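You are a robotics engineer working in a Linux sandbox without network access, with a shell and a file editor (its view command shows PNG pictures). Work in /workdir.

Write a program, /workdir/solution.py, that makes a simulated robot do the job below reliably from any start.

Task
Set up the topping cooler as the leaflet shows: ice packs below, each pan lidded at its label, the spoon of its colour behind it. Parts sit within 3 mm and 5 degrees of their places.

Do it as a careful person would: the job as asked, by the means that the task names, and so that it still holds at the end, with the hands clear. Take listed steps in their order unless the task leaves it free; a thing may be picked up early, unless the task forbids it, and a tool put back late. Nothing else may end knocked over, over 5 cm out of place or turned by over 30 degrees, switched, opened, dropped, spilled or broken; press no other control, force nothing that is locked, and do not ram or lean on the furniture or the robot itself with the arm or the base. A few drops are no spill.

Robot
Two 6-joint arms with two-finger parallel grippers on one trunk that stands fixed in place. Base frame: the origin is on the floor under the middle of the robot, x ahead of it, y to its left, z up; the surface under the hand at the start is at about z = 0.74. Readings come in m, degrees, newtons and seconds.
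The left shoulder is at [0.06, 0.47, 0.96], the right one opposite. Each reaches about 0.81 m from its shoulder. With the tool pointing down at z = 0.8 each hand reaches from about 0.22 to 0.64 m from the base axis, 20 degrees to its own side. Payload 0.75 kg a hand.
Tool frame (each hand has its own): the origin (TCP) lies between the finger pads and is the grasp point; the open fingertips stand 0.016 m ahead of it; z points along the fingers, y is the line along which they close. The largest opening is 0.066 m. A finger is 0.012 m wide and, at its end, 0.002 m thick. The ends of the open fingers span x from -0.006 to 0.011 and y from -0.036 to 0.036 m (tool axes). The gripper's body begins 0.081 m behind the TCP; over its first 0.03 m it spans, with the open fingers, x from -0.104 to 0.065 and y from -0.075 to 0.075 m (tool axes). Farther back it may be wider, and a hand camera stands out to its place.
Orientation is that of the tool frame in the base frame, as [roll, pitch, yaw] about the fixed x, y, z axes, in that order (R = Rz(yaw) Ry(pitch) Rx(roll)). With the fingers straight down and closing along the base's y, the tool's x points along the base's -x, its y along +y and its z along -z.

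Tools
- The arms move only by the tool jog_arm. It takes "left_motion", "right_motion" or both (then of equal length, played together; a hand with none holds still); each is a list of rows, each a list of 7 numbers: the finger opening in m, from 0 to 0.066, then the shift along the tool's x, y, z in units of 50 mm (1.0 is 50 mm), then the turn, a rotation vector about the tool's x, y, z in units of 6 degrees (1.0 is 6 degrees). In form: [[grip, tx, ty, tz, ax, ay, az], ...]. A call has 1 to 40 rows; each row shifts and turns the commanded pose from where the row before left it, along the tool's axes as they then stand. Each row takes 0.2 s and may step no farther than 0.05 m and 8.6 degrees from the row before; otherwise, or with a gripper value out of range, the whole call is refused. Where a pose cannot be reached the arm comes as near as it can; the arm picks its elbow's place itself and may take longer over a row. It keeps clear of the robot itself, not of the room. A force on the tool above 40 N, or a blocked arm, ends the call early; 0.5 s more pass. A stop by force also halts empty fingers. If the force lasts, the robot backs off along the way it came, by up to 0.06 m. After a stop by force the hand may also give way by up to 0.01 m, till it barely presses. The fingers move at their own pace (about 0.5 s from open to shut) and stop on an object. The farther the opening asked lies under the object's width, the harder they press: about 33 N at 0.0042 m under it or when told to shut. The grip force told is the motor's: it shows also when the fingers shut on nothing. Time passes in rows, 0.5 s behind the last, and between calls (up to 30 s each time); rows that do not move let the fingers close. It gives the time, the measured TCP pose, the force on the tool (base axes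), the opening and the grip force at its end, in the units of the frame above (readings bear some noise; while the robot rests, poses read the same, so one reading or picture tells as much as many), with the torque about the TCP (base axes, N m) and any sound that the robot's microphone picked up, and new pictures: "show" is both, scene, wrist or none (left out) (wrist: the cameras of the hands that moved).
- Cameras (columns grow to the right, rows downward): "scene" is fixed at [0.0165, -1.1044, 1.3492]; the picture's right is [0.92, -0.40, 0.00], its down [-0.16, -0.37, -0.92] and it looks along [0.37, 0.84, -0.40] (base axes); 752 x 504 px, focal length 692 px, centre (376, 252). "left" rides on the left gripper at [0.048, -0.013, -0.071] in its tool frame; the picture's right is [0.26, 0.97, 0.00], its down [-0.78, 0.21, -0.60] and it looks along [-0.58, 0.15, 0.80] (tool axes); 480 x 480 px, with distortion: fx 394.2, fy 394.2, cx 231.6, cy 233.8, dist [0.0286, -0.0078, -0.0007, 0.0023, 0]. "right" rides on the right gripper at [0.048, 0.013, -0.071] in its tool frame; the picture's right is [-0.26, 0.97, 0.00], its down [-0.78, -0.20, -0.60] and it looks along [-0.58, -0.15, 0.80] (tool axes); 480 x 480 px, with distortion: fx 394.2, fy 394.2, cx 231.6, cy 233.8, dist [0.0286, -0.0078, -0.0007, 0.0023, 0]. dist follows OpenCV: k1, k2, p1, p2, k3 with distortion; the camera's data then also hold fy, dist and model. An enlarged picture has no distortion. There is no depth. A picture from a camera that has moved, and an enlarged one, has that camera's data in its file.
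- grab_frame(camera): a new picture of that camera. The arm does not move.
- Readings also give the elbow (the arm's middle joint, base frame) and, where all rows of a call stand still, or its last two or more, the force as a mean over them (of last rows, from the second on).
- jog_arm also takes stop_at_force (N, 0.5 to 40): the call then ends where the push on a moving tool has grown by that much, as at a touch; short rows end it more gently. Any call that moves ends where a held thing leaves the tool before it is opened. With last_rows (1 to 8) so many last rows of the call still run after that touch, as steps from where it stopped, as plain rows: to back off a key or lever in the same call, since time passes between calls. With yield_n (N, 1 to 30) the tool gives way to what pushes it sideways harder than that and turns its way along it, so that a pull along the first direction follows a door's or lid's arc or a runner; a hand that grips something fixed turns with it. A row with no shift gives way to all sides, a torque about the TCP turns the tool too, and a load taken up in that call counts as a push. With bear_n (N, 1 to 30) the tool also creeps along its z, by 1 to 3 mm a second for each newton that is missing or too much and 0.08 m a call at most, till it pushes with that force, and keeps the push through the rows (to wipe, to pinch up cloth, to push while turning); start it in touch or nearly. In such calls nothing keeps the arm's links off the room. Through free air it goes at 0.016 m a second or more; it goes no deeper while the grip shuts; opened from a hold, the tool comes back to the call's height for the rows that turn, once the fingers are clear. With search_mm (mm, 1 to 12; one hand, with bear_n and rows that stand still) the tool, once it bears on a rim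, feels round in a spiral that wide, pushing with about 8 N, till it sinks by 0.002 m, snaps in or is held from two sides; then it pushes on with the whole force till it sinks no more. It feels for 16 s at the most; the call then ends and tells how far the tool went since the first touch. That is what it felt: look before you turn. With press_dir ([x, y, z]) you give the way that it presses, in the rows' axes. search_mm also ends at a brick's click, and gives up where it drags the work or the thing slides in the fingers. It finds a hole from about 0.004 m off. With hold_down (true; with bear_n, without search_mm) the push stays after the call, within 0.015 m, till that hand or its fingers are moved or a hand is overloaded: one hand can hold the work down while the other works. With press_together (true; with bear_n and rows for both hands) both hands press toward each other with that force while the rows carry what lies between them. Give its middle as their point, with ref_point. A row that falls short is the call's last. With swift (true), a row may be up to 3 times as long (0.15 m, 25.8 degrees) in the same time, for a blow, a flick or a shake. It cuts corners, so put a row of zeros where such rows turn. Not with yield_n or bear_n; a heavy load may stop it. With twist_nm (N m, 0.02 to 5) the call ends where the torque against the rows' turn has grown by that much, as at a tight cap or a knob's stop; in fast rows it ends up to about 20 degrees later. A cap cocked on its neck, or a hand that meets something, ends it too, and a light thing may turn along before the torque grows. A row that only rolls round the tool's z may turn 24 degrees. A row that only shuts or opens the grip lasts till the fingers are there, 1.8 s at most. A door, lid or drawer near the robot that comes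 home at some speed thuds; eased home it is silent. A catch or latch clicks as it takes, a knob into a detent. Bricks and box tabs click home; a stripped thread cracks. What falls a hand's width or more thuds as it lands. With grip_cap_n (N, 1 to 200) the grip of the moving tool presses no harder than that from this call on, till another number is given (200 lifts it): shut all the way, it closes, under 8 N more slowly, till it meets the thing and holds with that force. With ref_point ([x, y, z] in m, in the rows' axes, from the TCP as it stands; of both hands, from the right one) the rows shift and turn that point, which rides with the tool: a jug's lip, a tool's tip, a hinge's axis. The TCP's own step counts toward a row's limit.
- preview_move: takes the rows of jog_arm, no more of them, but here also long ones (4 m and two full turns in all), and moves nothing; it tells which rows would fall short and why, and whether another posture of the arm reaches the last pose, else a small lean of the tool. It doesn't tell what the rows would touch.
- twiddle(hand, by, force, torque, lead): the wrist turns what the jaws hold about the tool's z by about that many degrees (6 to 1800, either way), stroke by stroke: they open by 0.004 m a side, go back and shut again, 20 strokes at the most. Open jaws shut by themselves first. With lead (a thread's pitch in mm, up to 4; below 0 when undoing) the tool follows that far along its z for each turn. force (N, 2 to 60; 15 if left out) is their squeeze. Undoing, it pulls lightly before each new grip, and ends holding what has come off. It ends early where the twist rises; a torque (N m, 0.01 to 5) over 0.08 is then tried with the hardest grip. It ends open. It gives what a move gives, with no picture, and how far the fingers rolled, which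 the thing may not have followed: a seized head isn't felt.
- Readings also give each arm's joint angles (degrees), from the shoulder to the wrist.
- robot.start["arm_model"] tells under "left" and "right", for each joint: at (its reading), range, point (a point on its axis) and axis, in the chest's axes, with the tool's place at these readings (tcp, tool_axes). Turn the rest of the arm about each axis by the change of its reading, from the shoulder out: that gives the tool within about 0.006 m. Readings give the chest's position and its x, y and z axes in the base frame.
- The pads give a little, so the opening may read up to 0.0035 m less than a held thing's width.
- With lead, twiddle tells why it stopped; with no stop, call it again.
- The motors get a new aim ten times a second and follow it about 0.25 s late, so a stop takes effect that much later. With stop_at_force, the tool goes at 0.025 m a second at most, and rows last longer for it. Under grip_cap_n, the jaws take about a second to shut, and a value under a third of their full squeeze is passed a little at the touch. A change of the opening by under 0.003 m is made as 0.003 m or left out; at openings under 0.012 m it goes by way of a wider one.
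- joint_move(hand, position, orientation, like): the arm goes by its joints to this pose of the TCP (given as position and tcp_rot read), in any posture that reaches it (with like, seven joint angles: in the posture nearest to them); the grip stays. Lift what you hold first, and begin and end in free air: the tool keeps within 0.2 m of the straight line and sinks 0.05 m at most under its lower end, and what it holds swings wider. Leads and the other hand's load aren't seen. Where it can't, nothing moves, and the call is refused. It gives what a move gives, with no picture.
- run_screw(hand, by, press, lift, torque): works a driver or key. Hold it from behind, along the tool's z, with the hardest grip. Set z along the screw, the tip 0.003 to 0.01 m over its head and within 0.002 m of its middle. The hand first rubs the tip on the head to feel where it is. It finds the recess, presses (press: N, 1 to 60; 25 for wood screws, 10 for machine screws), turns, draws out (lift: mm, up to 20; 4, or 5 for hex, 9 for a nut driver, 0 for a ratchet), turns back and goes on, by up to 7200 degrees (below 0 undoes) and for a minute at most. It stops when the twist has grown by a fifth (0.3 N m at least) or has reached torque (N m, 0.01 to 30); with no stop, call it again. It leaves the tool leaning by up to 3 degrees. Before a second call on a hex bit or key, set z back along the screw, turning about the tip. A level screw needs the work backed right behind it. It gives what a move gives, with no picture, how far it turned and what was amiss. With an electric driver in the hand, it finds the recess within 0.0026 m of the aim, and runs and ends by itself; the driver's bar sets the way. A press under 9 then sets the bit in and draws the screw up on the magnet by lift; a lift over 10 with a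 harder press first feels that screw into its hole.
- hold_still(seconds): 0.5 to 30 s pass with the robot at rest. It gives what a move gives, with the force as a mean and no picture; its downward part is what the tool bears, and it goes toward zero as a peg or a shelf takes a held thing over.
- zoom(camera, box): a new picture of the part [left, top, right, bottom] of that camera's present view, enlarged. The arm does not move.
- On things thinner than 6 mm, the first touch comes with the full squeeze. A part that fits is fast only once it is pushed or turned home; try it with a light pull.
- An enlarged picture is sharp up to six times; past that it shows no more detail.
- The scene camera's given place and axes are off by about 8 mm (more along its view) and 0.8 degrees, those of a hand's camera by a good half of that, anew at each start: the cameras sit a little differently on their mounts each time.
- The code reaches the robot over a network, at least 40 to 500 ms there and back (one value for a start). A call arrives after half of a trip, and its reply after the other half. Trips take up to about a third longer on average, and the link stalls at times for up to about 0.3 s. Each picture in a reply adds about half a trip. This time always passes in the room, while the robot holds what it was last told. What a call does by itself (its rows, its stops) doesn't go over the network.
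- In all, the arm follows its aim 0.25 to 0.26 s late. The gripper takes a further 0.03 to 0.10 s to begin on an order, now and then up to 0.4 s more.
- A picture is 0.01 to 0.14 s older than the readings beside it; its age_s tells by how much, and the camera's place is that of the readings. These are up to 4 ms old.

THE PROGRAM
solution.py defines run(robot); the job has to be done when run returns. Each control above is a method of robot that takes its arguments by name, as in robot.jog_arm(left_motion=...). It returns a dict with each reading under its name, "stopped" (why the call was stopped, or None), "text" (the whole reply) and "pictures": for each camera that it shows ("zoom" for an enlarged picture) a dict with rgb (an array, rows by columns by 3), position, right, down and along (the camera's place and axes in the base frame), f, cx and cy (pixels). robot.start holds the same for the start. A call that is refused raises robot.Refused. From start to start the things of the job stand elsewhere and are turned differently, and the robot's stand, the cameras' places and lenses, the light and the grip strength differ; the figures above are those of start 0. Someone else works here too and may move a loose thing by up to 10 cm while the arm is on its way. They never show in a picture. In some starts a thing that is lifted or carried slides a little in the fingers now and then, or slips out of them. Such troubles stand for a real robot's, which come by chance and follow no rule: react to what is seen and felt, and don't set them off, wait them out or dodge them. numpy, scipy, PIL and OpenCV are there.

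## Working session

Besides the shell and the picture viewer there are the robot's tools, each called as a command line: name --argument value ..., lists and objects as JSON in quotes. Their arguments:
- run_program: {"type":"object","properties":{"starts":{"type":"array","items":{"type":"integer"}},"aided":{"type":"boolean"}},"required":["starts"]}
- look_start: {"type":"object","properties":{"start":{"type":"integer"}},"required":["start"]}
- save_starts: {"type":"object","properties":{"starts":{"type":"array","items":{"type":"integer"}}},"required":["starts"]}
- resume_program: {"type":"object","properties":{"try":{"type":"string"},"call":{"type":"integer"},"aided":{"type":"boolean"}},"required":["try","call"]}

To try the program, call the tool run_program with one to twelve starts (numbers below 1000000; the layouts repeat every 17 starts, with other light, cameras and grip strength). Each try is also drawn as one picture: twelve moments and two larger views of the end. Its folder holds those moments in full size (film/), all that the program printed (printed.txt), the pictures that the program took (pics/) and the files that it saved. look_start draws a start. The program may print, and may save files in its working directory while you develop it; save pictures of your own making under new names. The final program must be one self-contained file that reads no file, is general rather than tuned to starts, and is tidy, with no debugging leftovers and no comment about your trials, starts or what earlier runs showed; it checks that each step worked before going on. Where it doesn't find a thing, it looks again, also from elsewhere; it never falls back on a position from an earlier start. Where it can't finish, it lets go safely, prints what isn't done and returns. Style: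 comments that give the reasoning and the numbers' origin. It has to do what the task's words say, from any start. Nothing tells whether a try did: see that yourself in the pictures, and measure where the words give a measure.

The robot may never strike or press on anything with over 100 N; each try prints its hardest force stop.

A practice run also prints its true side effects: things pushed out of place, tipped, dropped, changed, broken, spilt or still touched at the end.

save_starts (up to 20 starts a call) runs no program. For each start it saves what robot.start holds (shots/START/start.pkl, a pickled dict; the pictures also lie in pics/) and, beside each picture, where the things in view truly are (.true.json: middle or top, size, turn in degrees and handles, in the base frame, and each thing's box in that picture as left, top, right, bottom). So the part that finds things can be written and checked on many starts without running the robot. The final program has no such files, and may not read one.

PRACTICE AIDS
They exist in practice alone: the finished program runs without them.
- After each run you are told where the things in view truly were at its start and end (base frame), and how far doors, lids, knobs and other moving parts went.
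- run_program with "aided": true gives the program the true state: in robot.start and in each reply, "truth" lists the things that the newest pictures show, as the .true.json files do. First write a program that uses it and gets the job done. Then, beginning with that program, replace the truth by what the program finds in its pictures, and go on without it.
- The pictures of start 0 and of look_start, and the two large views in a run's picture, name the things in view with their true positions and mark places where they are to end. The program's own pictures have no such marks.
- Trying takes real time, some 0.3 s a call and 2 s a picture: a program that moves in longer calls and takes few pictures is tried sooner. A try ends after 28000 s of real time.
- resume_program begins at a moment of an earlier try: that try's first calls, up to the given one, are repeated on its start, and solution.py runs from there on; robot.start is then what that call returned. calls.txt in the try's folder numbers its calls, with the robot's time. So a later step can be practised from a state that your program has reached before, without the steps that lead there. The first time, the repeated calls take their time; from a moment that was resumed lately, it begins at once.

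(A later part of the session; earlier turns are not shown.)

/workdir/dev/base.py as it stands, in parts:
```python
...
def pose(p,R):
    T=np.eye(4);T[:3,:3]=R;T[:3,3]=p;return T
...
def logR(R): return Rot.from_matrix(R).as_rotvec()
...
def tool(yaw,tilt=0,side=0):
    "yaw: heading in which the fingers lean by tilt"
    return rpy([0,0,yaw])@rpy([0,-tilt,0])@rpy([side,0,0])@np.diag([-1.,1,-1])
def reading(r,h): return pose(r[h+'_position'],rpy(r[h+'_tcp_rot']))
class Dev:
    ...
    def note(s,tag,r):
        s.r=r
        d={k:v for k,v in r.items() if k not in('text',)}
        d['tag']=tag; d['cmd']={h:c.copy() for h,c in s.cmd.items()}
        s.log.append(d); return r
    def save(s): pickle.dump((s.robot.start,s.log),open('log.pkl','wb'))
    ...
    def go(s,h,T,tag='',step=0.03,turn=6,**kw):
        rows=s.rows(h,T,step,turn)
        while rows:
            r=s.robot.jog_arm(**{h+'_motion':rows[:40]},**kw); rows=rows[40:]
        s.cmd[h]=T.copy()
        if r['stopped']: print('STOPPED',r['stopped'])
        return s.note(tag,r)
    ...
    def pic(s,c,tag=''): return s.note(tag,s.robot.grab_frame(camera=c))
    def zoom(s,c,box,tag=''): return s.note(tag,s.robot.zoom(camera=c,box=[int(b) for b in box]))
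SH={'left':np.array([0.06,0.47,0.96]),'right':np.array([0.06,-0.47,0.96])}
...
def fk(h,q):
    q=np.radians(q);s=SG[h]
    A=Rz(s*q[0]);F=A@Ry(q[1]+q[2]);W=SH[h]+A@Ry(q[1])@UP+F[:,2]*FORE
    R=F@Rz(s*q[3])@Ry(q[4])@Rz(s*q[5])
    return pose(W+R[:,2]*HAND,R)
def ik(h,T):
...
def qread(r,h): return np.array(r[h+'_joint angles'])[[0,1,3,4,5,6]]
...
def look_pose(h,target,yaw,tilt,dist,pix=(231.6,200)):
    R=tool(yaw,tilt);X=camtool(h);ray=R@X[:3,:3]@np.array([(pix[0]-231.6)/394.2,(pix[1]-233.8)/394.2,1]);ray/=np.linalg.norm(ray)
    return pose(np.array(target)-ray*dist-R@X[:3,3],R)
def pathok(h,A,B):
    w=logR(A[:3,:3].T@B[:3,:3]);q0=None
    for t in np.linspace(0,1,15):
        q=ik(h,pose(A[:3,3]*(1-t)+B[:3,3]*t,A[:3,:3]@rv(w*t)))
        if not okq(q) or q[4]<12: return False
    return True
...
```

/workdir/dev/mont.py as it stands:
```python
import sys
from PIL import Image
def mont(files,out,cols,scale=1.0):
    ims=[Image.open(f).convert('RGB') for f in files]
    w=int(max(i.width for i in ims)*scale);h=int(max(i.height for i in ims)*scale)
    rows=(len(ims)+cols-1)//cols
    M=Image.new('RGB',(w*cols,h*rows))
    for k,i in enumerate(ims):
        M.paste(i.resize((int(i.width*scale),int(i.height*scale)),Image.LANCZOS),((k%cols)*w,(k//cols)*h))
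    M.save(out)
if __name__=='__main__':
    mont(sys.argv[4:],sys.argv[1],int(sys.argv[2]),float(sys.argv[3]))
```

```bash
cd /workdir; head -84 runs/005_start13/printed.txt | cut -c1-120
```

```text
left 1 [-3.7 -2.7 -2.4 -0.2  0.8  0.2] [ 20.8  32.   61.5  15.8  83.8 -78.2]
left 2 [-0.1  3.3  1.1 -0.3  0.5 -0.3] [47.9 27.2 74.7 -4.8 68.  27.9]
left 3 [-3.4 -0.9  0.  -0.5  0.6  0. ] [ 27.6  24.1  84.2  16.4  61.  -56.2]
left 4 [-3.5  0.3 -0.3 -0.5  0.3 -0. ] [ 30.5  30.9  64.9   7.5  79.2 -54.5]
left 5 [ 0.2  1.5  0.3  0.2  0.6 -0.6] [45.2 52.8 31.2 -0.5 95.5 38.4]
left 6 [ 0.2 -2.  -1.4  0.2  0.6  0.1] [ 46.6   7.1 101.7  -3.8  52.7  11.7]
left 7 [-2.3 -0.3 -1.  -0.2  0.2  0.1] [ 39.8  38.5  58.2   1.2  79.9 -13.8]
left 8 [ 1.6 -2.5 -9.9  0.2  1.2  0.1] [ 22.9  28.4  72.4  16.   74.1 -69.7]
left 9 [-0.2 -1.8  1.1 -0.8  0.4 -0.3] [ 29.3  30.1  57.9   6.3  88.5 -57.3]
left 10 [-0.3  0.5 -2.5  0.2  0.6 -0.5] [ 41.3  15.8 102.    1.5  40.2  -2.9]
left 11 [-0.5  2.9 -0.2 -0.2  0.2  0.5] [41.8 19.9 72.4  0.6 81.7 -2.5]
left 12 [-0.6  3.1  2.   0.   0.2 -0.5] [43.6 33.2 53.9 -0.1 91.6  7.8]
left 13 [ 2.3 -2.5 -4.6  0.6  0.9 -0.1] [40.9 20.5 82.6  1.3 66.3 -5.8]
left 14 [ 2.5  0.8 -0.4  0.5  0.2 -0.6] [ 66.8  37.8  57.1 -23.8  81.4  81.1]
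right 1 [ 0.7 -5.3 -0.1 -0.3  0.5 -0.9] [ 34.3  28.6  73.7  18.7  62.6 -51.9]
right 2 [-0.5 -3.7 -1.6 -0.5  0.2  0.5] [51.8 37.5 58.2 -1.6 69.   5.3]
right 3 [  1.9  -0.4 -10.9  -1.1   0.6   0. ] [ 58.   28.9  77.5 -10.7  53.   26.3]
right 4 [-2.7 -1.8 -0.5 -0.4  0.1 -0.1] [51.4 33.2 70.2 -1.4 56.5  3.4]
right 5 [-0.4  0.6 -7.5 -0.6  0.5 -0.3] [ 37.7  29.8  74.4  16.3  59.2 -44.5]
right 6 [-0.8 -3.7 -0.8 -0.4  0.2  0.3] [54.7 40.9 52.4 -4.8 72.2 17.8]
right 7 [  3.4   0.9 -11.7  -1.2   0.3   0. ] [59.5 36.3 53.7 -7.9 77.5 29.4]
right 8 [-1.6 -0.4 -0.4 -0.4  0.1 -0.2] [ 41.5  39.9  56.6  10.3  68.9 -36. ]
right 9 [ 2.4  0.2 -7.6 -1.   0.7  0.1] [52.1 20.6 88.1 -1.8 48.   4.1]
right 10 [-3.1  1.  -1.4 -0.6  0.2 -0.3] [ 45.   44.7  42.7   4.9  81.9 -24.7]
right 11 [  0.2  -0.8 -13.8  -1.4   0.6   0.4] [54.8 39.1 56.5 -4.7 70.3 16. ]
right 12 [-0.4 -1.6 -0.4 -0.7  0.1  0.3] [ 65.8  58.6  25.4 -20.5  84.   58.5]
right 13 [-0.1  1.   0.6 -0.4  0.  -0.5] [ 45.3  51.3  27.3   3.7  92.8 -23.9]
right 14 [  0.5  -0.2 -13.9  -1.5   1.1  -0. ] [ 39.1  33.3  72.3  15.4  57.6 -41.7]
[43.7658 50.8975 31.0701 -0.     98.0324 23.7658]
0 1.0 [-0.36  1.72 -2.98  0.26  1.59  0.08] [3.2, -4.5, 2.2]
0 2.0 [-0.36  1.78 -1.65  0.27  0.74  0.08] [7.2, -8.4, 2.7]
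0 1.75 [-0.07  1.8  -1.66  0.22  0.86 -0.08] [1.8, -2.1, -1.4]
0 1.5 [ 0.15  1.73 -1.78 -0.06  1.17 -0.06] [-4.3, 4.0, -3.1]
0 1.25 [ 0.41  1.7  -1.73 -0.07  1.38 -0.06] [-3.1, 3.1, -2.4]
0 1.0 [ 0.33  1.63 -2.06 -0.06  1.54 -0.08] [-5.2, 5.8, -2.3]
0 0.5 [ 0.19  1.76 -1.64  0.07  1.05 -0.2 ] [-0.9, 1.5, -2.5]
0 0.0 [ 0.14  1.66 -1.38  0.12  0.98 -0.14] [-1.9, 1.3, -2.5]
0 -1.0 [ 0.36  1.63 -1.02  0.03  0.47 -0.14] [8.8, -8.7, 1.5]
0 -2.0 [ 0.13  1.4  -2.47  0.1   1.79 -0.16] [-4.3, 3.9, -0.4]
0 -1.75 [-0.12  1.36 -2.75  0.11  1.88 -0.15] [-5.7, 5.7, -0.5]
0 -1.5 [-0.38  1.6  -2.49  0.15  1.49 -0.15] [-0.4, 1.2, -0.5]
0 -1.25 [-0.43  1.5  -2.54  0.1   1.76 -0.16] [-7.1, 6.8, -2.8]
0 -1.0 [-0.36  1.73 -2.93  0.1   1.92 -0.15] [0.6, 0.0, -0.1]
0 -0.5 [-0.43  1.59 -1.56  0.13  1.   -0.11] [7.9, -7.6, 0.8]
0 0.0 [-0.42  1.78 -1.83  0.17  1.18 -0.1 ] [5.5, -5.0, 0.9]
1 1.0 [-0.4   0.79 -0.17  0.15 -0.04 -0.09] [7.8, -6.7, 1.5]
1 2.0 [-0.39  0.49 -1.47  0.04  0.81 -0.09] [-1.5, 1.2, 0.5]
1 1.75 [-0.38  0.67 -1.42  0.07  1.15 -0.19] [-7.8, 8.4, -2.5]
1 1.5 [-0.35  1.98 -3.53  0.04  1.89 -0.15] [4.2, -3.5, -0.1]
1 1.25 [-0.35  2.18 -2.86  0.07  1.58 -0.15] [7.6, -7.2, 0.8]
1 1.0 [-0.34  2.1  -4.32  0.05  2.84 -0.14] [-7.5, 7.1, -2.1]
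1 0.5 [-0.32  2.8  -3.49  0.05  1.81 -0.12] [5.2, -4.4, 0.2]
1 0.0 [-0.32  3.28 -4.06 -0.03  2.21 -0.13] [8.3, -9.1, 1.8]
1 -1.0 [-0.29  3.01 -3.42 -0.06  1.76 -0.2 ] [6.6, -5.6, -0.2]
1 -2.0 [-0.3   2.4  -2.85 -0.1   1.73 -0.22] [8.8, -7.8, 1.6]
1 -1.75 [-0.28  2.2  -2.72 -0.05  1.41 -0.19] [9.5, -7.7, 1.5]
1 -1.5 [-0.25  1.8  -1.42 -0.07  0.71 -0.16] [9.8, -8.4, 2.3]
1 -1.25 [-0.25  1.28 -1.59 -0.07  1.16 -0.16] [-4.7, 4.0, -1.8]
1 -1.0 [-0.23  1.14 -1.81 -0.05  0.82 -0.14] [3.6, -2.3, 0.3]
1 -0.5 [-0.24  1.06 -2.34  0.11  1.52 -0.23] [-7.6, 7.6, -1.8]
1 0.0 [-0.21  1.49 -2.43 -0.01  1.16 -0.12] [5.3, -5.4, 2.1]
2 1.0 [-0.21  1.55 -3.13  0.04  1.66 -0.11] [4.1, -3.8, 1.5]
2 2.0 [-0.21  1.93 -2.92  0.1   1.46 -0.11] [6.7, -4.9, 1.3]
2 1.75 [-0.2   1.7  -2.71  0.09  1.95 -0.11] [-4.0, 4.0, -1.0]
2 1.5 [-0.21  1.72 -2.5   0.14  1.84 -0.21] [0.1, 0.2, -0.4]
2 1.25 [-0.16  1.79 -1.68 -0.02  0.83 -0.08] [6.9, -6.1, 1.8]
2 1.0 [-0.21  1.57 -2.21  0.04  1.48 -0.11] [-5.5, 5.1, -2.1]
2 0.5 [-0.2   1.64 -2.58  0.17  1.58 -0.17] [1.5, 0.0, 0.4]
2 0.0 [-0.17  2.14 -4.36  0.15  2.81 -0.14] [-6.7, 7.0, -2.3]
2 -1.0 [-0.18  2.22 -3.24  0.01  1.8  -0.18] [5.9, -6.0, 1.5]
2 -2.0 [-0.18  2.18 -3.05  0.11  1.62 -0.17] [3.3, -4.2, 0.6]
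2 -1.75 [-0.18  2.09 -3.16  0.13  2.12 -0.16] [-3.5, 2.9, -0.9]
2 -1.5 [-0.16  2.15 -3.37  0.1   1.7  -0.15] [6.7, -5.7, 2.2]
2 -1.25 [-0.14  2.44 -4.35  0.05  2.26 -0.13] [4.7, -4.3, 2.0]
2 -1.0 [-0.13  2.2  -2.9   0.06  1.35 -0.12] [5.2, -5.4, 1.7]
2 -0.5 [-0.16  2.7  -3.4   0.06  1.82 -0.15] [8.2, -8.3, 1.7]
2 0.0 [-0.12  2.49 -2.86  0.08  1.54 -0.12] [2.9, -2.1, -0.7]
3 2 [-0.13  2.32 -3.09 -0.21  2.08 -0.22] [-4.0, 4.4, -1.9]
3 4 [-0.12  2.17 -1.85 -0.27  0.93 -0.32] [3.7, -3.7, -1.8]
3 3.5 [-0.12  2.01 -2.53  0.16  1.59 -0.28] [-4.6, 4.4, -1.7]
3 3 [-0.13  2.13 -2.66  0.39  1.49 -0.25] [5.6, -4.7, 0.8]
3 2.5 [-0.11  2.35 -2.55  0.24  1.43 -0.25] [8.8, -7.9, 0.5]
3 2 [-0.13  1.92 -1.35  0.48  1.09 -0.24] [-0.7, 1.8, -1.9]
3 1 [-0.11  1.71 -0.98  0.29  0.46 -0.12] [5.0, -5.7, -0.3]
```

```bash
cd /workdir/dev; cat > t1.py <<'E'
from base import *
st,log=pickle.load(open('../runs/005_start13/log.pkl','rb'))
h='left'
print(st['left_position'],st['left_tcp_rot'],st['right_position'],st['right_tcp_rot'])
for d in log:
    if d['tag'] in('j0','j1','j4'):
        M=reading(d,h);T=d['cmd'][h]
        Wm=M[:3,3]-0.2*M[:3,2]-SH[h];Wc=T[:3,3]-0.2*T[:3,2]-SH[h]
        print(d['tag'],d['time_s'],((M[:3,3]-T[:3,3])*1e3).round(1),np.degrees(logR(M[:3,:3]@T[:3,:3].T)).round(1),qread(d,h),ik(h,T).round(1)[:3],round(np.linalg.norm(Wm)*1e3,1),round(np.linalg.norm(Wc)*1e3,1))
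E
python3 t1.py
```

```text
[0.3307, 0.1253, 1.0233] [179.0, -0.7, 179.8] [0.3428, -0.2397, 1.0732] [-179.3, -0.9, -179.9]
j0 80.5 [ 3.3  0.5 -1.6] [0.  0.4 0.4] [44.4 52.7 28.   0.3 99.7 23.8] [44.8 50.9 31.1] 599.3 596.8
j0 81.6 [ 2.9  0.9 -9.1] [0.4 0.8 0.4] [45.4 52.8 29.1  0.3 99.  23.8] [45.8 50.9 31.1] 598.2 596.8
j0 82.8 [ 0.6 -0.8 -9.2] [ 0.6  0.9 -0.1] [45.4 52.8 29.3  0.3 99.  23.7] [45.5 50.9 31.1] 598.2 596.8
j0 83.8 [-0.8 -1.1 -7.9] [ 0.8  0.7 -0.2] [45.4 52.7 29.3  0.  99.2 23.7] [45.3 50.9 31.1] 598.3 596.8
j0 84.8 [-3.1 -2.3 -7.8] [ 1.   0.9 -0.5] [45.4 52.7 29.2 -0.1 99.5 23.6] [45.  50.9 31.1] 598.3 596.8
j0 85.9 [-2.4 -2.  -5.5] [ 0.8  0.8 -0.4] [45.1 52.6 28.9  0.  99.7 23.6] [44.8 50.9 31.1] 598.6 596.8
j0 86.9 [-1.3 -1.7 -8.9] [ 0.8  0.9 -0.4] [44.5 52.6 29.6  0.1 99.  23.6] [44.3 50.9 31.1] 598.2 596.8
j0 88.1 [-1.4 -1.2 -9.3] [ 0.8  1.  -0.3] [43.9 52.6 29.7  0.2 99.  23.6] [43.8 50.9 31.1] 598.0 596.8
j0 89.3 [ -2.1  -3.1 -10.8] [ 0.7  0.8 -0.5] [43.1 52.6 30.   0.1 98.6 23.6] [42.8 50.9 31.1] 597.7 596.8
j0 90.3 [-1.  -1.2 -1.1] [ 0.4  0.6 -0.3] [41.9 52.3 28.6  0.1 99.9 23.6] [41.8 50.9 31.1] 598.9 596.8
j0 91.7 [0.9 0.3 0.7] [ 0.3  0.4 -0.1] [ 41.9  52.4  28.2   0.1 100.   23.6] [42.  50.9 31.1] 599.1 596.8
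j0 92.8 [ 3.   1.6 -2.9] [0.3 0.5 0.2] [41.9 52.5 28.7  0.1 99.4 23.6] [42.3 50.9 31.1] 598.9 596.8
j0 93.8 [ 2.9  2.7 -1.7] [0.4 0.6 0.2] [42.1 52.4 28.6  0.1 99.8 23.6] [42.5 50.9 31.1] 599.0 596.8
j0 94.9 [ 2.7  1.9 -2. ] [0.4 0.6 0.2] [42.4 52.5 28.5  0.1 99.8 23.6] [42.8 50.9 31.1] 599.3 596.8
j0 95.9 [ 2.8  2.6 -7.7] [0.6 0.8 0.3] [42.8 52.6 29.3  0.1 99.2 23.6] [43.3 50.9 31.1] 598.2 596.8
j0 96.9 [ 2.7  2.4 -8.1] [0.7 0.9 0.3] [43.3 52.6 29.3  0.1 99.2 23.6] [43.8 50.9 31.1] 598.4 596.8
j1 98.1 [ 2.6  2.4 -6.9] [0.3 0.5 0.3] [43.4 52.8 30.7  0.2 98.2 23.6] [43.8 51.9 31.1] 596.9 596.8
j1 99.2 [3.4 1.9 2.7] [-0.1 -0.1  0.3] [43.4 53.5 29.5  0.1 99.  23.6] [43.8 52.9 31.1] 598.1 596.8
j1 100.4 [2.2 2.8 0.7] [0.2 0.3 0.2] [43.4 53.4 29.5  0.1 99.3 23.6] [43.8 52.6 31.1] 598.0 596.8
j1 101.5 [ 3.9  0.8 -1.5] [0.2 0.3 0.2] [43.4 54.4 27.5  0.  99.9 23.6] [43.8 52.4 31.1] 599.7 596.8
j1 102.5 [ 3.3  1.4 -6.8] [0.6 0.7 0.2] [43.4 54.4 28.1  0.1 99.7 23.6] [43.8 52.1 31.1] 599.2 596.8
j1 103.6 [3.  1.6 1.5] [0.4 0.5 0.2] [ 43.4  54.1  26.6   0.1 101.   23.6] [43.8 51.9 31.1] 600.3 596.8
j1 104.6 [ 3.6  0.7 -9.8] [0.7 0.8 0.2] [43.4 54.3 27.5  0.1 99.9 23.6] [43.8 51.4 31.1] 599.7 596.8
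j1 105.7 [  3.8   0.9 -11.6] [1.  1.  0.2] [ 43.4  54.2  27.    0.  100.3  23.6] [43.8 50.9 31.1] 600.1 596.8
j1 106.9 [  3.8   0.6 -12.2] [1.  0.9 0.1] [43.5 52.9 27.8  0.  99.7 23.6] [43.8 49.9 31.1] 599.6 596.8
j1 107.9 [ 3.2  1.5 -9. ] [1.  0.9 0.1] [43.5 51.4 28.   0.  99.9 23.6] [43.8 48.9 31.1] 599.2 596.8
j1 109.1 [ 3.5  0.7 -7.8] [0.7 0.6 0.1] [43.5 51.4 28.4  0.  99.4 23.6] [43.8 49.1 31.1] 599.1 596.8
j1 110.2 [  2.7   1.2 -10.5] [0.8 0.7 0.1] [43.5 51.2 29.6  0.  98.8 23.6] [43.8 49.4 31.1] 598.0 596.8
j1 111.2 [ 1.9  1.9 -4.4] [0.6 0.6 0.1] [43.5 51.1 29.3  0.  99.3 23.5] [43.8 49.6 31.1] 598.2 596.8
j1 112.2 [ 3.   0.5 -1.9] [0.1 0.1 0.1] [43.5 51.1 29.1  0.  98.9 23.5] [43.8 49.9 31.1] 598.4 596.8
j1 113.3 [1.9 1.  1.6] [ 0.1  0.2 -0. ] [43.5 51.4 28.8  0.1 99.5 23.5] [43.8 50.4 31.1] 598.8 596.8
j1 114.3 [ 3.   0.1 -2.2] [0.2 0.2 0.1] [43.5 52.5 28.5  0.  99.3 23.6] [43.8 50.9 31.1] 598.9 596.8
j4 150.6 [ 1.7 -0.7 -5.5] [ 0.5  0.6 -0.1] [ 43.7  53.   28.1   0.1 101.7  23.5] [43.8 50.9 31.1] 599.4 596.8
j4 151.7 [ 2.  -1.2 -7.8] [ 0.4  0.5 -0.2] [ 43.7  53.   28.7   0.1 103.1  23.5] [43.8 50.9 31.1] 598.7 596.8
j4 153.0 [ 2.2 -1.5  0.1] [ 0.2  0.2 -0.1] [ 43.7  53.2  26.6   0.1 104.   23.5] [43.8 50.9 31.1] 600.3 596.8
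j4 154.1 [  1.4  -0.7 -10.3] [ 0.8  1.  -0.2] [ 43.7  53.4  28.4   0.1 102.4  23.5] [43.8 50.9 31.1] 599.1 596.8
j4 155.2 [ 0.8  0.3 -5.8] [ 0.8  0.9 -0.1] [ 43.7  53.2  27.9   0.  102.7  23.5] [43.8 50.9 31.1] 599.4 596.8
j4 156.2 [ 1.3 -0.4 -8.7] [ 0.9  0.9 -0.1] [ 43.7  53.3  28.1   0.1 101.8  23.5] [43.8 50.9 31.1] 599.5 596.8
j4 157.3 [ 0.8  0.1 -3. ] [ 0.7  0.7 -0.1] [ 43.7  52.9  27.9   0.  101.2  23.5] [43.8 50.9 31.1] 599.6 596.8
j4 158.3 [ 1.2 -0.4 -6.4] [ 0.7  0.7 -0.1] [43.7 53.1 28.2  0.  99.7 23.5] [43.8 50.9 31.1] 599.2 596.8
j4 159.6 [ 0.9 -0.5 -2.9] [ 0.6  0.7 -0.2] [43.7 53.  27.7  0.1 98.2 23.5] [43.8 50.9 31.1] 599.8 596.8
j4 160.9 [ 1.4 -1.2  1. ] [ 0.3  0.5 -0.1] [43.7 53.3 26.2  0.1 97.1 23.5] [43.8 50.9 31.1] 600.7 596.8
j4 162.1 [  1.9  -1.  -12.3] [ 0.9  0.9 -0.1] [43.7 53.5 28.4  0.  95.8 23.5] [43.8 50.9 31.1] 599.2 596.8
j4 163.2 [  1.5  -1.1 -11.8] [ 0.7  0.8 -0.2] [43.7 53.3 28.7  0.  96.1 23.5] [43.8 50.9 31.1] 598.8 596.8
j4 164.2 [  1.5  -0.9 -12.6] [ 0.7  0.8 -0.2] [43.7 53.1 29.2  0.  96.3 23.5] [43.8 50.9 31.1] 598.2 596.8
j4 165.2 [ 1.8 -1.1 -9.4] [ 0.6  0.7 -0.2] [43.7 53.1 28.8  0.  97.1 23.5] [43.8 50.9 31.1] 598.9 596.8
j4 166.3 [ 1.2 -0.7 -5.4] [ 0.5  0.6 -0.2] [43.7 52.8 28.5  0.  98.5 23.5] [43.8 50.9 31.1] 599.0 596.8
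j4 167.4 [ 1.  -1.3 -5.5] [ 0.3  0.6 -0.2] [43.7 52.9 28.2  0.2 99.6 23.5] [43.8 50.9 31.1] 598.9 596.8
```

```bash
cd /workdir; cat > dev/e3.py <<'E'
def run(robot):
    D=Dev(robot)
    for h in ('left','right'):
        D.cmd[h][:3,:3]=tool(0)
    home={'left':pose([0.33,0.33,1.02],tool(0)),'right':pose([0.33,-0.33,1.02],tool(0))}
    for h in home: D.go(h,home[h])
    h='left'
    for name,q0 in (('far',np.array([43.8,50.9,31.1,0,98,23.8])),('mid',np.array([43.8,30,65,0,85,23.8]))):
        D.go(h,fk(h,q0),tag=name+'go')
        for i in range(4): D.pic('left',name+'pic')
        for i in range(3): D.go(h,D.cmd[h],tag=name+'still')
        for i in range(6):
            q=q0.copy();q[5]+=(i%2==0)*2
            D.go(h,fk(h,q),tag=name+'roll')
            D.note(name+'hold',robot.hold_still(seconds=0.5))
            D.note(name+'hold',robot.hold_still(seconds=1.5))
        for j in (1,2):
            for o in [2,1.5,1,0.5,0,-0.5,-1,-1.5,-2,-1.5,-1,-0.5,0]:
                q=q0.copy();q[j]+=o
                D.go(h,fk(h,q),tag=name+f'j{j}')
    D.save()
E
cat dev/base.py dev/e3.py > solution.py
cat > dev/t1.py <<'E'
from base import *
import sys,glob
st,log=pickle.load(open(sorted(glob.glob('../runs/*/log.pkl'))[-1],'rb'))
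h='left'
for d in log:
    M=reading(d,h);T=d['cmd'][h]
    print(d['tag'],d['time_s'],((M[:3,3]-T[:3,3])*1e3).round(1),(ik(h,M)-ik(h,T)).round(1),d['left_contact_force'])
E
```

```text
(no output)
```

run_program --starts '[13]'

```text
start 13: the program ran to its end; ended at 131 s after 106 calls; force stops 0; side effects: none; picture: runs/006_start13/film.png
truly, at the start (base frame, m): ice pack middle [0.417, 0.304, 0.75], turned -50.0 degrees; ice pack middle [0.546, 0.302, 0.75], turned -77.0 degrees; pan frame middle [0.745, 0.328, 0.746], turned 105.0 degrees; strawberry pan middle [0.522, -0.307, 0.77], turned -96.0 degrees; topping lid middle [0.631, -0.136, 0.753], turned -76.0 degrees; red topping spoon middle [0.538, 0.479, 0.81], turned -56.0 degrees; blueberry pan middle [0.453, -0.137, 0.77], turned -105.0 degrees; topping lid middle [0.64, -0.227, 0.753], turned -90.0 degrees; blue topping spoon middle [0.576, 0.504, 0.81], turned -56.0 degrees; chocolate chip pan middle [0.495, -0.227, 0.77], turned -90.0 degrees; topping lid middle [0.685, -0.367, 0.753], turned -147.0 degrees; brown topping spoon middle [0.501, 0.454, 0.81], turned -56.0 degrees; topping cooler middle [0.544, 0.07, 0.776], turned -90.0 degrees
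truly, at the end (base frame, m): ice pack middle [0.417, 0.304, 0.75], turned -50.0 degrees; ice pack middle [0.546, 0.302, 0.75], turned -77.0 degrees; pan frame middle [0.745, 0.328, 0.746], turned 105.0 degrees; strawberry pan middle [0.522, -0.307, 0.77], turned -96.0 degrees; topping lid middle [0.631, -0.136, 0.753], turned -76.0 degrees; red topping spoon middle [0.538, 0.479, 0.81], turned -56.0 degrees; blueberry pan middle [0.453, -0.137, 0.77], turned -105.0 degrees; topping lid middle [0.64, -0.227, 0.753], turned -90.0 degrees; blue topping spoon middle [0.576, 0.504, 0.81], turned -56.0 degrees; chocolate chip pan middle [0.495, -0.227, 0.77], turned -90.0 degrees; topping lid middle [0.685, -0.367, 0.753], turned -147.0 degrees; brown topping spoon middle [0.501, 0.454, 0.81], turned -56.0 degrees; topping cooler middle [0.544, 0.07, 0.776], turned -90.0 degrees; spoon drying stand middle [0.535, 0.477, 0.765], turned -56.0 degrees
```

```bash
cd /workdir/dev; python3 t1.py | sed 's/  */ /g'
```

```text
 2.1 [ 2.6 -1.1 1.6] [-0.1 1.2 -1.6 0.1 1.5 -0.3] [3.1, -2.9, 1.6]
 3.7 [ 2.2 -0.9 1.4] [-0.1 1.2 -1.5 0.1 1.5 -0.5] [4.5, -3.7, 0.3]
fargo 6.6 [-1.1 1.3 -3.2] [ 0. 2.5 -4.1 -0.1 3.4 0.4] [-7.6, 5.9, -2.5]Traceback (most recent call last):
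  File "/workdir/dev/t1.py", line 6, in <module>
    M=reading(d,h);T=d['cmd'][h]
  File "/workdir/dev/base.py", line 13, in reading
    def reading(r,h): return pose(r[h+'_position'],rpy(r[h+'_tcp_rot']))
                                  ~^^^^^^^^^^^^^^^
KeyError: 'left_position'
```

```bash
cd /workdir/dev; sed -i "s/^    M=reading(d,h);T=d\['cmd'\]\[h\]/    if 'left_position' not in d: print(d['tag'],list(d.keys()),d['pictures']['left']['position']);continue\n    M=reading(d,h);T=d['cmd'][h]/" t1.py; python3 t1.py | sed 's/  */ /g' | head -110
```

```text
 2.1 [ 2.6 -1.1 1.6] [-0.1 1.2 -1.6 0.1 1.5 -0.3] [3.1, -2.9, 1.6]
 3.7 [ 2.2 -0.9 1.4] [-0.1 1.2 -1.5 0.1 1.5 -0.5] [4.5, -3.7, 0.3]
fargo 6.6 [-1.1 1.3 -3.2] [ 0. 2.5 -4.1 -0.1 3.4 0.4] [-7.6, 5.9, -2.5]
farpic ['stopped', 'taken', 'pictures', 'tag', 'cmd'] [0.4205 0.0804 1.0147]
farpic ['stopped', 'taken', 'pictures', 'tag', 'cmd'] [0.4206 0.0803 1.0149]
farpic ['stopped', 'taken', 'pictures', 'tag', 'cmd'] [0.4206 0.0803 1.0149]
farpic ['stopped', 'taken', 'pictures', 'tag', 'cmd'] [0.4206 0.0803 1.0149]
farstill 9.6 [-0.3 0.2 -1.1] [ 0. 2.9 -5.4 -0.1 3.9 0.3] [-6.2, 6.1, -1.6]
farstill 10.6 [-0.3 0.1 -1. ] [ 0.1 3. -5.5 -0.1 4. 0.3] [-6.4, 5.8, -1.1]
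farstill 11.7 [-0.3 -0. -1. ] [ 0.1 3. -5.6 -0.1 4.1 0.3] [-5.4, 6.1, -0.9]
farroll 12.7 [ 0.7 -1. -1.9] [ 0.1 3.1 -5.7 -0.1 3.7 -0.5] [3.8, -2.7, 0.7]
farhold 14.0 [ 0.7 -0.9 -2.5] [ 0. 3.2 -5.7 -0.1 3.8 -0.4] [3.4, -2.8, 1.3]
farhold 16.4 [ 0.5 -0.9 -2.8] [ 0.1 3.1 -5.4 -0.1 3.6 -0.4] [3.5, -2.2, 1.6]
farroll 17.4 [ 0.1 -0.6 -8.9] [ 0.1 3.3 -4.6 -0.1 3.1 0.6] [7.1, -6.7, 0.8]
farhold 18.7 [ -0.2 -0.7 -11.3] [ 0.1 3.3 -4.1 -0.1 2.7 0.6] [7.1, -8.0, 0.0]
farhold 21.1 [ -0.3 -0.7 -11.2] [ 0.1 3.2 -4. -0.1 2.7 0.6] [6.5, -6.5, 1.2]
farroll 22.1 [ -1.3 0.5 -10.7] [ 0.1 3.3 -4.2 -0.1 3.3 -0.7] [-4.3, 4.2, -2.7]
farhold 23.4 [ -1.2 0.4 -10.4] [ 0.1 3.1 -3.9 -0.1 3.1 -0.8] [-3.4, 3.3, -2.1]
farhold 25.7 [-1.1 0.2 -9.8] [ 0.1 3.1 -4. -0.1 3.1 -0.7] [-2.8, 2.4, -2.1]
farroll 26.8 [-1. -0. -8.3] [ 0.1 3.3 -4.7 -0.1 3.5 0.2] [6.1, -5.9, 0.9]
farhold 28.1 [-1. -0. -8.3] [ 0.1 3.3 -4.7 -0.1 3.5 0.2] [4.7, -4.7, 1.0]
farhold 30.4 [-1.1 -0. -8.3] [ 0.1 3.3 -4.6 -0.1 3.5 0.2] [3.8, -4.1, 1.1]
farroll 31.5 [-1.2 -0. -8.2] [ 0.1 3.2 -4.6 -0. 3.5 -0.8] [1.6, -2.2, 0.2]
farhold 32.8 [-1.2 -0. -8.1] [ 0.1 3.2 -4.6 -0. 3.5 -0.8] [2.5, -1.0, -0.2]
farhold 35.1 [-1.2 -0. -7.9] [ 0.1 3.3 -4.7 -0. 3.6 -0.7] [2.2, -1.5, -0.3]
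farroll 36.1 [-0.7 -0.4 -8.4] [ 0.1 3.3 -4.7 -0. 3.4 0.1] [5.8, -5.7, 0.7]
farhold 37.5 [-0.8 -0.3 -8.4] [ 0.1 3.2 -4.5 -0. 3.3 -0. ] [5.1, -4.5, 1.4]
farhold 39.8 [-0.8 -0.2 -8.4] [ 0.1 3.2 -4.5 -0. 3.2 -0. ] [4.5, -5.2, 0.4]
farj1 41.0 [-1.4 0. -0.5] [ 0.1 2.5 -4.7 0. 3.7 0.1] [-8.0, 6.9, -1.3]
farj1 42.1 [-0.2 -0.9 -6.7] [ 0.1 3.6 -5.6 0. 3.8 -0.1] [6.3, -6.4, 1.2]
farj1 43.3 [-0. -1.1 -2.3] [ 0.1 3.7 -6.6 0. 4.4 -0. ] [2.8, -2.6, 1.5]
farj1 44.4 [ -0.3 -0.3 -14.4] [ 0.1 4.4 -5.7 -0.1 3.9 -0.1] [7.5, -8.4, 0.1]
farj1 45.4 [ -0.6 -0.4 -14.2] [ 0.1 3.8 -4.6 -0. 3.2 -0. ] [7.0, -7.4, 0.7]
farj1 46.4 [ -0.5 -0.5 -12.8] [ 0.1 3.5 -4.2 0. 3. -0. ] [8.9, -7.9, 1.7]
farj1 47.5 [ -1.2 0.9 -13.2] [ 0.1 3.8 -4.7 -0.2 3.7 0. ] [-2.4, 1.7, -1.8]
farj1 48.5 [ -0.8 0.4 -15.3] [ 0.1 3.8 -4.3 -0.2 3.3 0.1] [-1.8, 1.5, -2.6]
farj1 49.5 [ -0.9 0.6 -17. ] [ 0.1 4.2 -4.9 -0.1 3.8 0. ] [-1.2, 1.3, -2.5]
farj1 50.6 [ 0.4 -0.7 -13.9] [ 0.1 3.5 -4. -0.2 2.6 -0. ] [9.7, -9.3, 1.7]
farj1 51.8 [-0.3 -0.3 -8.7] [ 0.1 3. -4.1 -0.2 2.9 -0. ] [0.2, -0.9, -0.7]
farj1 53.3 [-0.3 -0.2 -5.3] [ 0.1 2.4 -3.6 -0.1 2.6 -0. ] [1.7, -2.2, 1.3]
farj1 54.5 [-1.2 -0.1 -2.7] [ 0.1 2. -3.3 0. 2.6 -0. ] [3.8, -2.3, 2.0]
farj2 55.5 [-0.6 -0.1 -7.2] [ 0.1 2.4 -3.1 -0. 2.4 0. ] [3.9, -2.8, 0.0]
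farj2 56.6 [-2. 1.3 -5.8] [ 0.1 2.2 -3. -0.1 2.9 0. ] [-7.0, 5.4, -2.0]
farj2 57.6 [-0.5 0.5 -5. ] [ 0.1 2.1 -3.1 -0.2 2.5 0. ] [2.1, -3.1, 0.3]
farj2 58.6 [-1.2 0.8 -1.7] [ 0.1 2.2 -3.9 -0.2 3.2 0. ] [-8.2, 7.2, -1.9]
farj2 59.7 [-0.9 0.8 -3.3] [ 0.1 2.9 -4.9 -0.2 3.8 0. ] [-5.6, 5.0, -1.5]
farj2 60.7 [ 0.5 -0.9 -6.2] [ 0.1 3.8 -6. -0.1 3.9 -0.1] [3.4, -3.8, 0.6]
farj2 61.8 [-0.4 -0.4 -4.5] [ 0.1 4.2 -7.3 -0. 5. -0. ] [-2.9, 3.6, -1.2]
farj2 62.8 [ 0.3 -0.9 -13.7] [ 0.1 4.2 -5.5 -0.1 3.5 -0. ] [8.7, -8.0, 1.3]
farj2 63.9 [ 0.8 -1. -6.8] [ 0.1 4.5 -7.3 -0.1 4.6 -0.1] [4.8, -4.6, 1.5]
farj2 65.0 [ 0.2 -0.6 -12.2] [ 0.1 4.2 -5.8 -0.1 3.8 -0.1] [2.0, -2.8, -0.2]
farj2 66.0 [ 0.2 -0.6 -13.3] [ 0.1 4. -5.2 -0.1 3.4 -0.1] [2.5, -2.1, -1.2]
farj2 67.2 [ 0.3 -1.1 -12.7] [ 0.1 4.3 -5.8 -0.1 3.7 -0. ] [8.9, -8.1, 2.1]
farj2 68.2 [ -0.4 -0.3 -13.5] [ 0.1 3.5 -4.1 -0.1 2.8 -0. ] [8.3, -8.8, 1.0]
midgo 69.7 [ 0.1 -1.2 -8.3] [ 0.1 1.9 -1.5 -0.1 1.5 0. ] [6.4, -6.3, 1.1]
midpic ['stopped', 'taken', 'pictures', 'tag', 'cmd'] [0.3722 0.126 1.0261]
midpic ['stopped', 'taken', 'pictures', 'tag', 'cmd'] [0.3722 0.1261 1.0259]
midpic ['stopped', 'taken', 'pictures', 'tag', 'cmd'] [0.3721 0.1261 1.026 ]
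midpic ['stopped', 'taken', 'pictures', 'tag', 'cmd'] [0.3721 0.1262 1.026 ]
midstill 72.7 [-0.3 -0.2 -9.4] [ 0.1 1.7 -1.1 -0. 1.2 -0. ] [5.9, -5.7, -0.4]
midstill 73.7 [-0.3 -0.2 -9.4] [ 0.1 1.7 -1.1 -0. 1.2 -0. ] [4.8, -4.9, 0.7]
midstill 74.8 [-0.4 -0.1 -9.3] [ 0.1 1.7 -1. -0. 1.2 -0. ] [5.3, -6.8, 1.0]
midroll 75.8 [-0.6 0.1 -9.2] [ 0.1 1.7 -1. -0.1 1.3 -0.6] [3.5, -3.0, -0.7]
midhold 77.1 [-0.6 0.2 -9. ] [ 0.1 1.6 -1. -0.1 1.3 -0.6] [2.5, -2.7, -0.7]
midhold 79.4 [-0.7 0.3 -8.7] [ 0.1 1.6 -1. -0.1 1.3 -0.5] [3.0, -2.9, -0.1]
midroll 80.5 [-0.7 0.3 -8.5] [ 0. 1.6 -1. -0. 1.3 0.1] [2.0, -1.4, -0.8]
midhold 81.8 [-0.7 0.3 -8.4] [ 0. 1.5 -1. -0. 1.3 0.1] [0.6, -1.9, -0.9]
midhold 84.1 [-0.6 0.4 -7.9] [ 0. 1.5 -1.1 -0. 1.4 0.1] [1.1, -1.8, 0.0]
midroll 85.2 [-0.6 0.3 -7.7] [ 0. 1.6 -1.1 -0. 1.4 -0.9] [2.0, -1.3, -0.9]
midhold 86.5 [-0.6 0.4 -7.5] [ 0. 1.5 -1. -0.1 1.3 -0.9] [2.5, -1.9, -0.9]
midhold 88.8 [-0.8 0.4 -7.6] [ 0.1 1.4 -0.9 -0. 1.3 -0.8] [2.2, -2.5, -0.3]
midroll 89.8 [-0.8 0.4 -7.5] [ 0. 1.4 -0.9 0. 1.2 0.2] [-2.1, 1.2, -1.0]
midhold 91.2 [-0.7 0.4 -7.2] [ 0. 1.4 -1. 0. 1.3 0. ] [-2.2, 1.0, -2.1]
midhold 93.5 [-0.5 0.2 -6.7] [ 0. 1.5 -1.1 0. 1.4 0. ] [-1.4, 0.8, -0.7]
midroll 94.6 [-0.9 0.6 -6.5] [ 0. 1.4 -1.1 -0. 1.6 -0.8] [0.5, -0.3, 0.6]
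midhold 96.0 [-1.4 1. -6.3] [ 0. 1.3 -1. 0. 1.7 -0.6] [-1.3, 1.1, -1.4]
midhold 98.3 [-1.2 0.9 -5.9] [ 0. 1.3 -1.1 0. 1.6 -0.5] [-1.7, 1.3, -2.0]
midroll 99.3 [-0.9 0.7 -5.8] [-0. 1.4 -1.2 0. 1.6 0.1] [1.8, -3.3, 0.1]
midhold 100.7 [-0.7 0.9 -5.7] [-0. 1.4 -1.2 0. 1.7 0. ] [1.8, -2.4, 0.7]
midhold 103.0 [-0.7 1. -5.6] [-0. 1.3 -1. 0. 1.5 0.1] [1.4, -2.6, 1.3]
midj1 104.0 [-0.1 1. 4.3] [-0. 0.2 -1.1 -0.1 1.5 -0.1] [-0.7, 0.2, 0.6]
midj1 105.1 [-0.7 1.8 0. ] [-0.1 0.6 -1. -0.1 1.7 -0.1] [-4.1, 2.4, 0.3]
midj1 106.1 [-0.7 1.8 -4.3] [-0.1 1.1 -1.1 -0.1 1.7 -0.1] [-1.8, 0.2, -0.2]
midj1 107.1 [-1.4 2.6 -8.7] [-0. 1.7 -1.1 -0.2 2.1 -0.1] [-1.6, 2.4, -1.3]
midj1 108.2 [ 0. 1.3 -11.5] [-0. 2.2 -1.4 -0.2 1.8 -0. ] [2.7, -2.4, -0.7]
midj1 109.2 [ 0.2 1.1 -10.4] [-0. 2.1 -1.6 -0.2 2. -0.1] [3.4, -4.1, -0.6]
midj1 110.2 [ 0.1 1.3 -12.4] [-0. 2.3 -1.5 -0.2 2. -0.1] [0.2, 0.7, -2.0]
midj1 111.3 [ 1. 0.3 -10.7] [-0. 2.2 -1.6 -0.2 1.8 -0.1] [3.3, -3.4, -0.4]
midj1 112.4 [ 0.1 1.4 -12.9] [-0. 2.5 -1.7 -0.2 2.3 -0.1] [1.4, -1.3, -2.3]
midj1 113.5 [ 0.8 -0.2 -7.1] [-0. 1.9 -1.8 -0. 1.8 -0.1] [3.9, -3.1, 0.4]
midj1 114.5 [ 0.2 0.2 -2.8] [-0. 1.4 -1.8 -0. 2.1 -0.1] [1.3, -1.2, 0.4]
midj1 115.5 [0.6 0.1 1.4] [-0.1 0.8 -1.7 -0. 1.8 -0.2] [-0.5, 1.2, 0.4]
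midj1 116.6 [0.4 0.3 4.1] [-0. 0.5 -1.6 -0. 1.8 -0.1] [-1.6, 1.4, 1.2]
midj2 117.8 [ 2.1 -0.6 4.7] [ 0. 0.8 -2.2 -0.3 1.9 -0.1] [1.8, -1.0, 1.3]
midj2 118.9 [-0.1 1.4 -0.3] [-0. 1. -1.6 -0.2 2.1 -0.1] [-2.5, 2.8, 0.4]
midj2 119.9 [-0.1 1.3 -1.5] [-0. 1. -1.4 -0.2 1.9 -0.1] [-2.3, 2.5, 0.4]
midj2 120.9 [-0.9 1.8 -2. ] [ 0. 1. -1.2 -0.2 1.9 -0.1] [-4.1, 5.5, -1.8]
midj2 122.0 [-1. 2. -1.3] [ 0. 1. -1.3 -0.2 2.1 -0.1] [-5.1, 4.5, -1.1]
midj2 123.0 [-1.1 2. -2.5] [-0. 1.1 -1.3 -0.2 2.1 -0.1] [-4.7, 4.7, -2.1]
midj2 124.1 [-1.4 1.6 -3.4] [ 0. 1. -1.1 -0.1 1.9 -0.1] [-2.4, 2.7, -1.5]
midj2 125.2 [-0.8 1.9 -2.6] [-0. 1. -1.2 -0.2 1.9 -0.1] [-3.6, 4.3, -1.2]
midj2 126.2 [-1.2 1.8 -4.1] [ 0. 1. -1. -0.2 1.7 -0.1] [-4.8, 3.7, -1.2]
midj2 127.3 [ 0.3 0.4 -0.6] [-0. 1. -1.6 -0.1 1.8 -0.1] [-2.3, 1.0, 0.0]
midj2 128.3 [ 1.3 -1.3 1.7] [ 0. 1.1 -2.1 0. 1.8 -0.1] [2.3, -2.1, 1.9]
midj2 129.4 [ 1.7 -0.7 2.2] [-0. 1. -2.1 -0.2 1.9 -0.1] [-1.1, 0.5, 1.2]
midj2 130.4 [ 1.5 -0.6 2.2] [-0. 1.1 -2.2 -0.1 2.1 -0.1] [-1.5, 2.0, 0.4]
```

```bash
cd /workdir; cat >> dev/base.py <<'E'
def campose(p): return pose(p['position'],np.c_[p['right'],p['down'],p['along']])
def proj(p,X,C=None):
    C=campose(p) if C is None else C
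    Y=(np.asarray(X,float)-C[:3,3])@C[:3,:3];u=Y[...,:2]/Y[...,2:]
    if 'dist' in p:
        k1,k2,p1,p2,k3=p['dist'];x,y=u[...,0],u[...,1];r=x*x+y*y;g=1+k1*r+k2*r*r+k3*r**3
        u=np.stack([x*g+2*p1*x*y+p2*(r+2*x*x),y*g+p1*(r+2*y*y)+2*p2*x*y],-1)
    return u*[p['f'],p.get('fy',p['f'])]+[p['cx'],p['cy']]
def zoombox(p,X,size):
    H,W=p['rgb'].shape[:2];c=proj(p,X);hw=p['f']*size/np.linalg.norm(np.array(X)-p['position'])/2;hh=hw*H/W
    c=np.clip(c,[hw,hh],[W-hw,H-hh]);return [c[0]-hw,c[1]-hh,c[0]+hw,c[1]+hh]
E
cat > dev/e4.py <<'E'
def run(robot):
    D=Dev(robot); rng=np.random.default_rng(1)
    home={'left':pose([0.33,0.33,1.02],tool(0)),'right':pose([0.33,-0.33,1.02],tool(0))}
    for h in home: D.go(h,home[h])
    r=D.pic('scene');S=r['pictures']['scene']
    for t in r['truth']:
        if 'spoon' in t['name'] and 'red' not in t['name'] or 'leaf' in t['name'] or 'waffle' in t['name']: continue
        D.zoom('scene',zoombox(S,t['centre'],1.4*max(t['size'])),tag=t['name'])
    things={t['name']:t for t in r['truth']}
    def view(h,name,n,dist,zmin,off=(0,0,0),sz=None):
        t=things[name];C=np.array(t['centre'])+off;k=0
        for _ in range(3000):
            flip=k%2
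            yaw=rng.uniform(-140,140); tilt=rng.uniform(-35,-10) if flip else rng.uniform(-20,20)
            T=look_pose(h,C,yaw,tilt,rng.uniform(*dist),(231,150))
            if T[2,3]<zmin or not pathok(h,D.cmd[h],T) or not pathok(h,home[h],T): continue
            if T[0,3]>0.66 and abs(T[1,3])<0.4: continue
            p=D.go(h,T,show='wrist',tag=name)['pictures'][h]
            D.zoom(h,zoombox(p,C,sz or 1.25*max(t['size'])),tag=name);k+=1
            if k==n: break
        D.go(h,home[h])
    view('left','topping cooler',2,(0.25,0.3),0.9,(-0.01,0.04,0),0.17)
    view('left','ice pack',2,(0.22,0.3),0.93)
    view('left','pan frame',4,(0.3,0.38),0.93)
    view('left','red topping spoon',4,(0.18,0.24),0.92,(0,0,0.02),0.14)
    view('right','strawberry pan',4,(0.18,0.25),0.87)
    view('right','topping lid',4,(0.18,0.25),0.87)
    D.save()
E
cat dev/base.py dev/e4.py > solution.py
```

```text
(no output)
```

run_program --starts '[8]' --aided true

```text
start 8: the program ran to its end; ended at 113 s after 60 calls; force stops 0; side effects: none; picture: runs/007_start8/film.png
truly, at the start (base frame, m): ice pack middle [0.358, 0.291, 0.75], turned -68.0 degrees; ice pack middle [0.526, 0.28, 0.75], turned -75.0 degrees; pan frame middle [0.724, 0.402, 0.746], turned -3.0 degrees; strawberry pan middle [0.493, -0.377, 0.77], turned -30.0 degrees; topping lid middle [0.64, -0.133, 0.753], turned -86.0 degrees; red topping spoon middle [0.479, 0.442, 0.81], turned -76.0 degrees; blueberry pan middle [0.506, -0.137, 0.77], turned -71.0 degrees; topping lid middle [0.645, -0.222, 0.753], turned -89.0 degrees; blue topping spoon middle [0.523, 0.453, 0.81], turned -76.0 degrees; chocolate chip pan middle [0.473, -0.247, 0.77], turned -71.0 degrees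; topping lid middle [0.634, -0.358, 0.753], turned -69.0 degrees; brown topping spoon middle [0.436, 0.431, 0.81], turned -76.0 degrees; topping cooler middle [0.544, 0.07, 0.776], turned -90.0 degrees; spoon drying stand middle [0.475, 0.441, 0.765], turned -76.0 degrees
truly, at the end (base frame, m): ice pack middle [0.358, 0.291, 0.75], turned -68.0 degrees; ice pack middle [0.526, 0.28, 0.75], turned -75.0 degrees; pan frame middle [0.724, 0.402, 0.746], turned -3.0 degrees; strawberry pan middle [0.493, -0.377, 0.77], turned -30.0 degrees; topping lid middle [0.64, -0.133, 0.753], turned -86.0 degrees; red topping spoon middle [0.479, 0.442, 0.81], turned -76.0 degrees; blueberry pan middle [0.506, -0.137, 0.77], turned -71.0 degrees; topping lid middle [0.645, -0.222, 0.753], turned -89.0 degrees; blue topping spoon middle [0.523, 0.453, 0.81], turned -76.0 degrees; chocolate chip pan middle [0.473, -0.247, 0.77], turned -71.0 degrees; topping lid middle [0.634, -0.358, 0.753], turned -69.0 degrees; brown topping spoon middle [0.436, 0.431, 0.81], turned -76.0 degrees; spoon drying stand middle [0.475, 0.441, 0.765], turned -76.0 degrees; topping cooler middle [0.544, 0.07, 0.776], turned -90.0 degrees
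```

```bash
cd /workdir; ls runs/007_start8/pics/*.png | xargs -n1 basename | tr '\n' ' '
```

```text
000_left.png 000_right.png 000_scene.png 003_scene.png 004_zoom.png 005_zoom.png 006_zoom.png 007_zoom.png 008_zoom.png 009_zoom.png 010_zoom.png 011_zoom.png 012_zoom.png 013_zoom.png 014_zoom.png 015_left.png 016_zoom.png 017_left.png 019_zoom.png 022_left.png 023_zoom.png 024_left.png 026_zoom.png 028_left.png 030_zoom.png 031_left.png 033_zoom.png 034_left.png 036_zoom.png 037_left.png 039_zoom.png 042_left.png 043_zoom.png 044_left.png 046_zoom.png 047_left.png 048_zoom.png 049_left.png 051_zoom.png 053_right.png 055_zoom.png 056_right.png 057_zoom.png 058_right.png 060_zoom.png 061_right.png 063_zoom.png 065_right.png 067_zoom.png 068_right.png 069_zoom.png 070_right.png 071_zoom.png 072_right.png 074_zoom.png 
```

```bash
cd /workdir; python3 dev/mont.py dev/m1.png 3 1 runs/007_start8/pics/0{16,19,23,55,57,60,67,69,71}_zoom.png; python3 dev/mont.py dev/m2.png 4 0.8 runs/007_start8/pics/0{30,33,36,39,43,46,48,51}_zoom.png;
```

```text
(no output)
```

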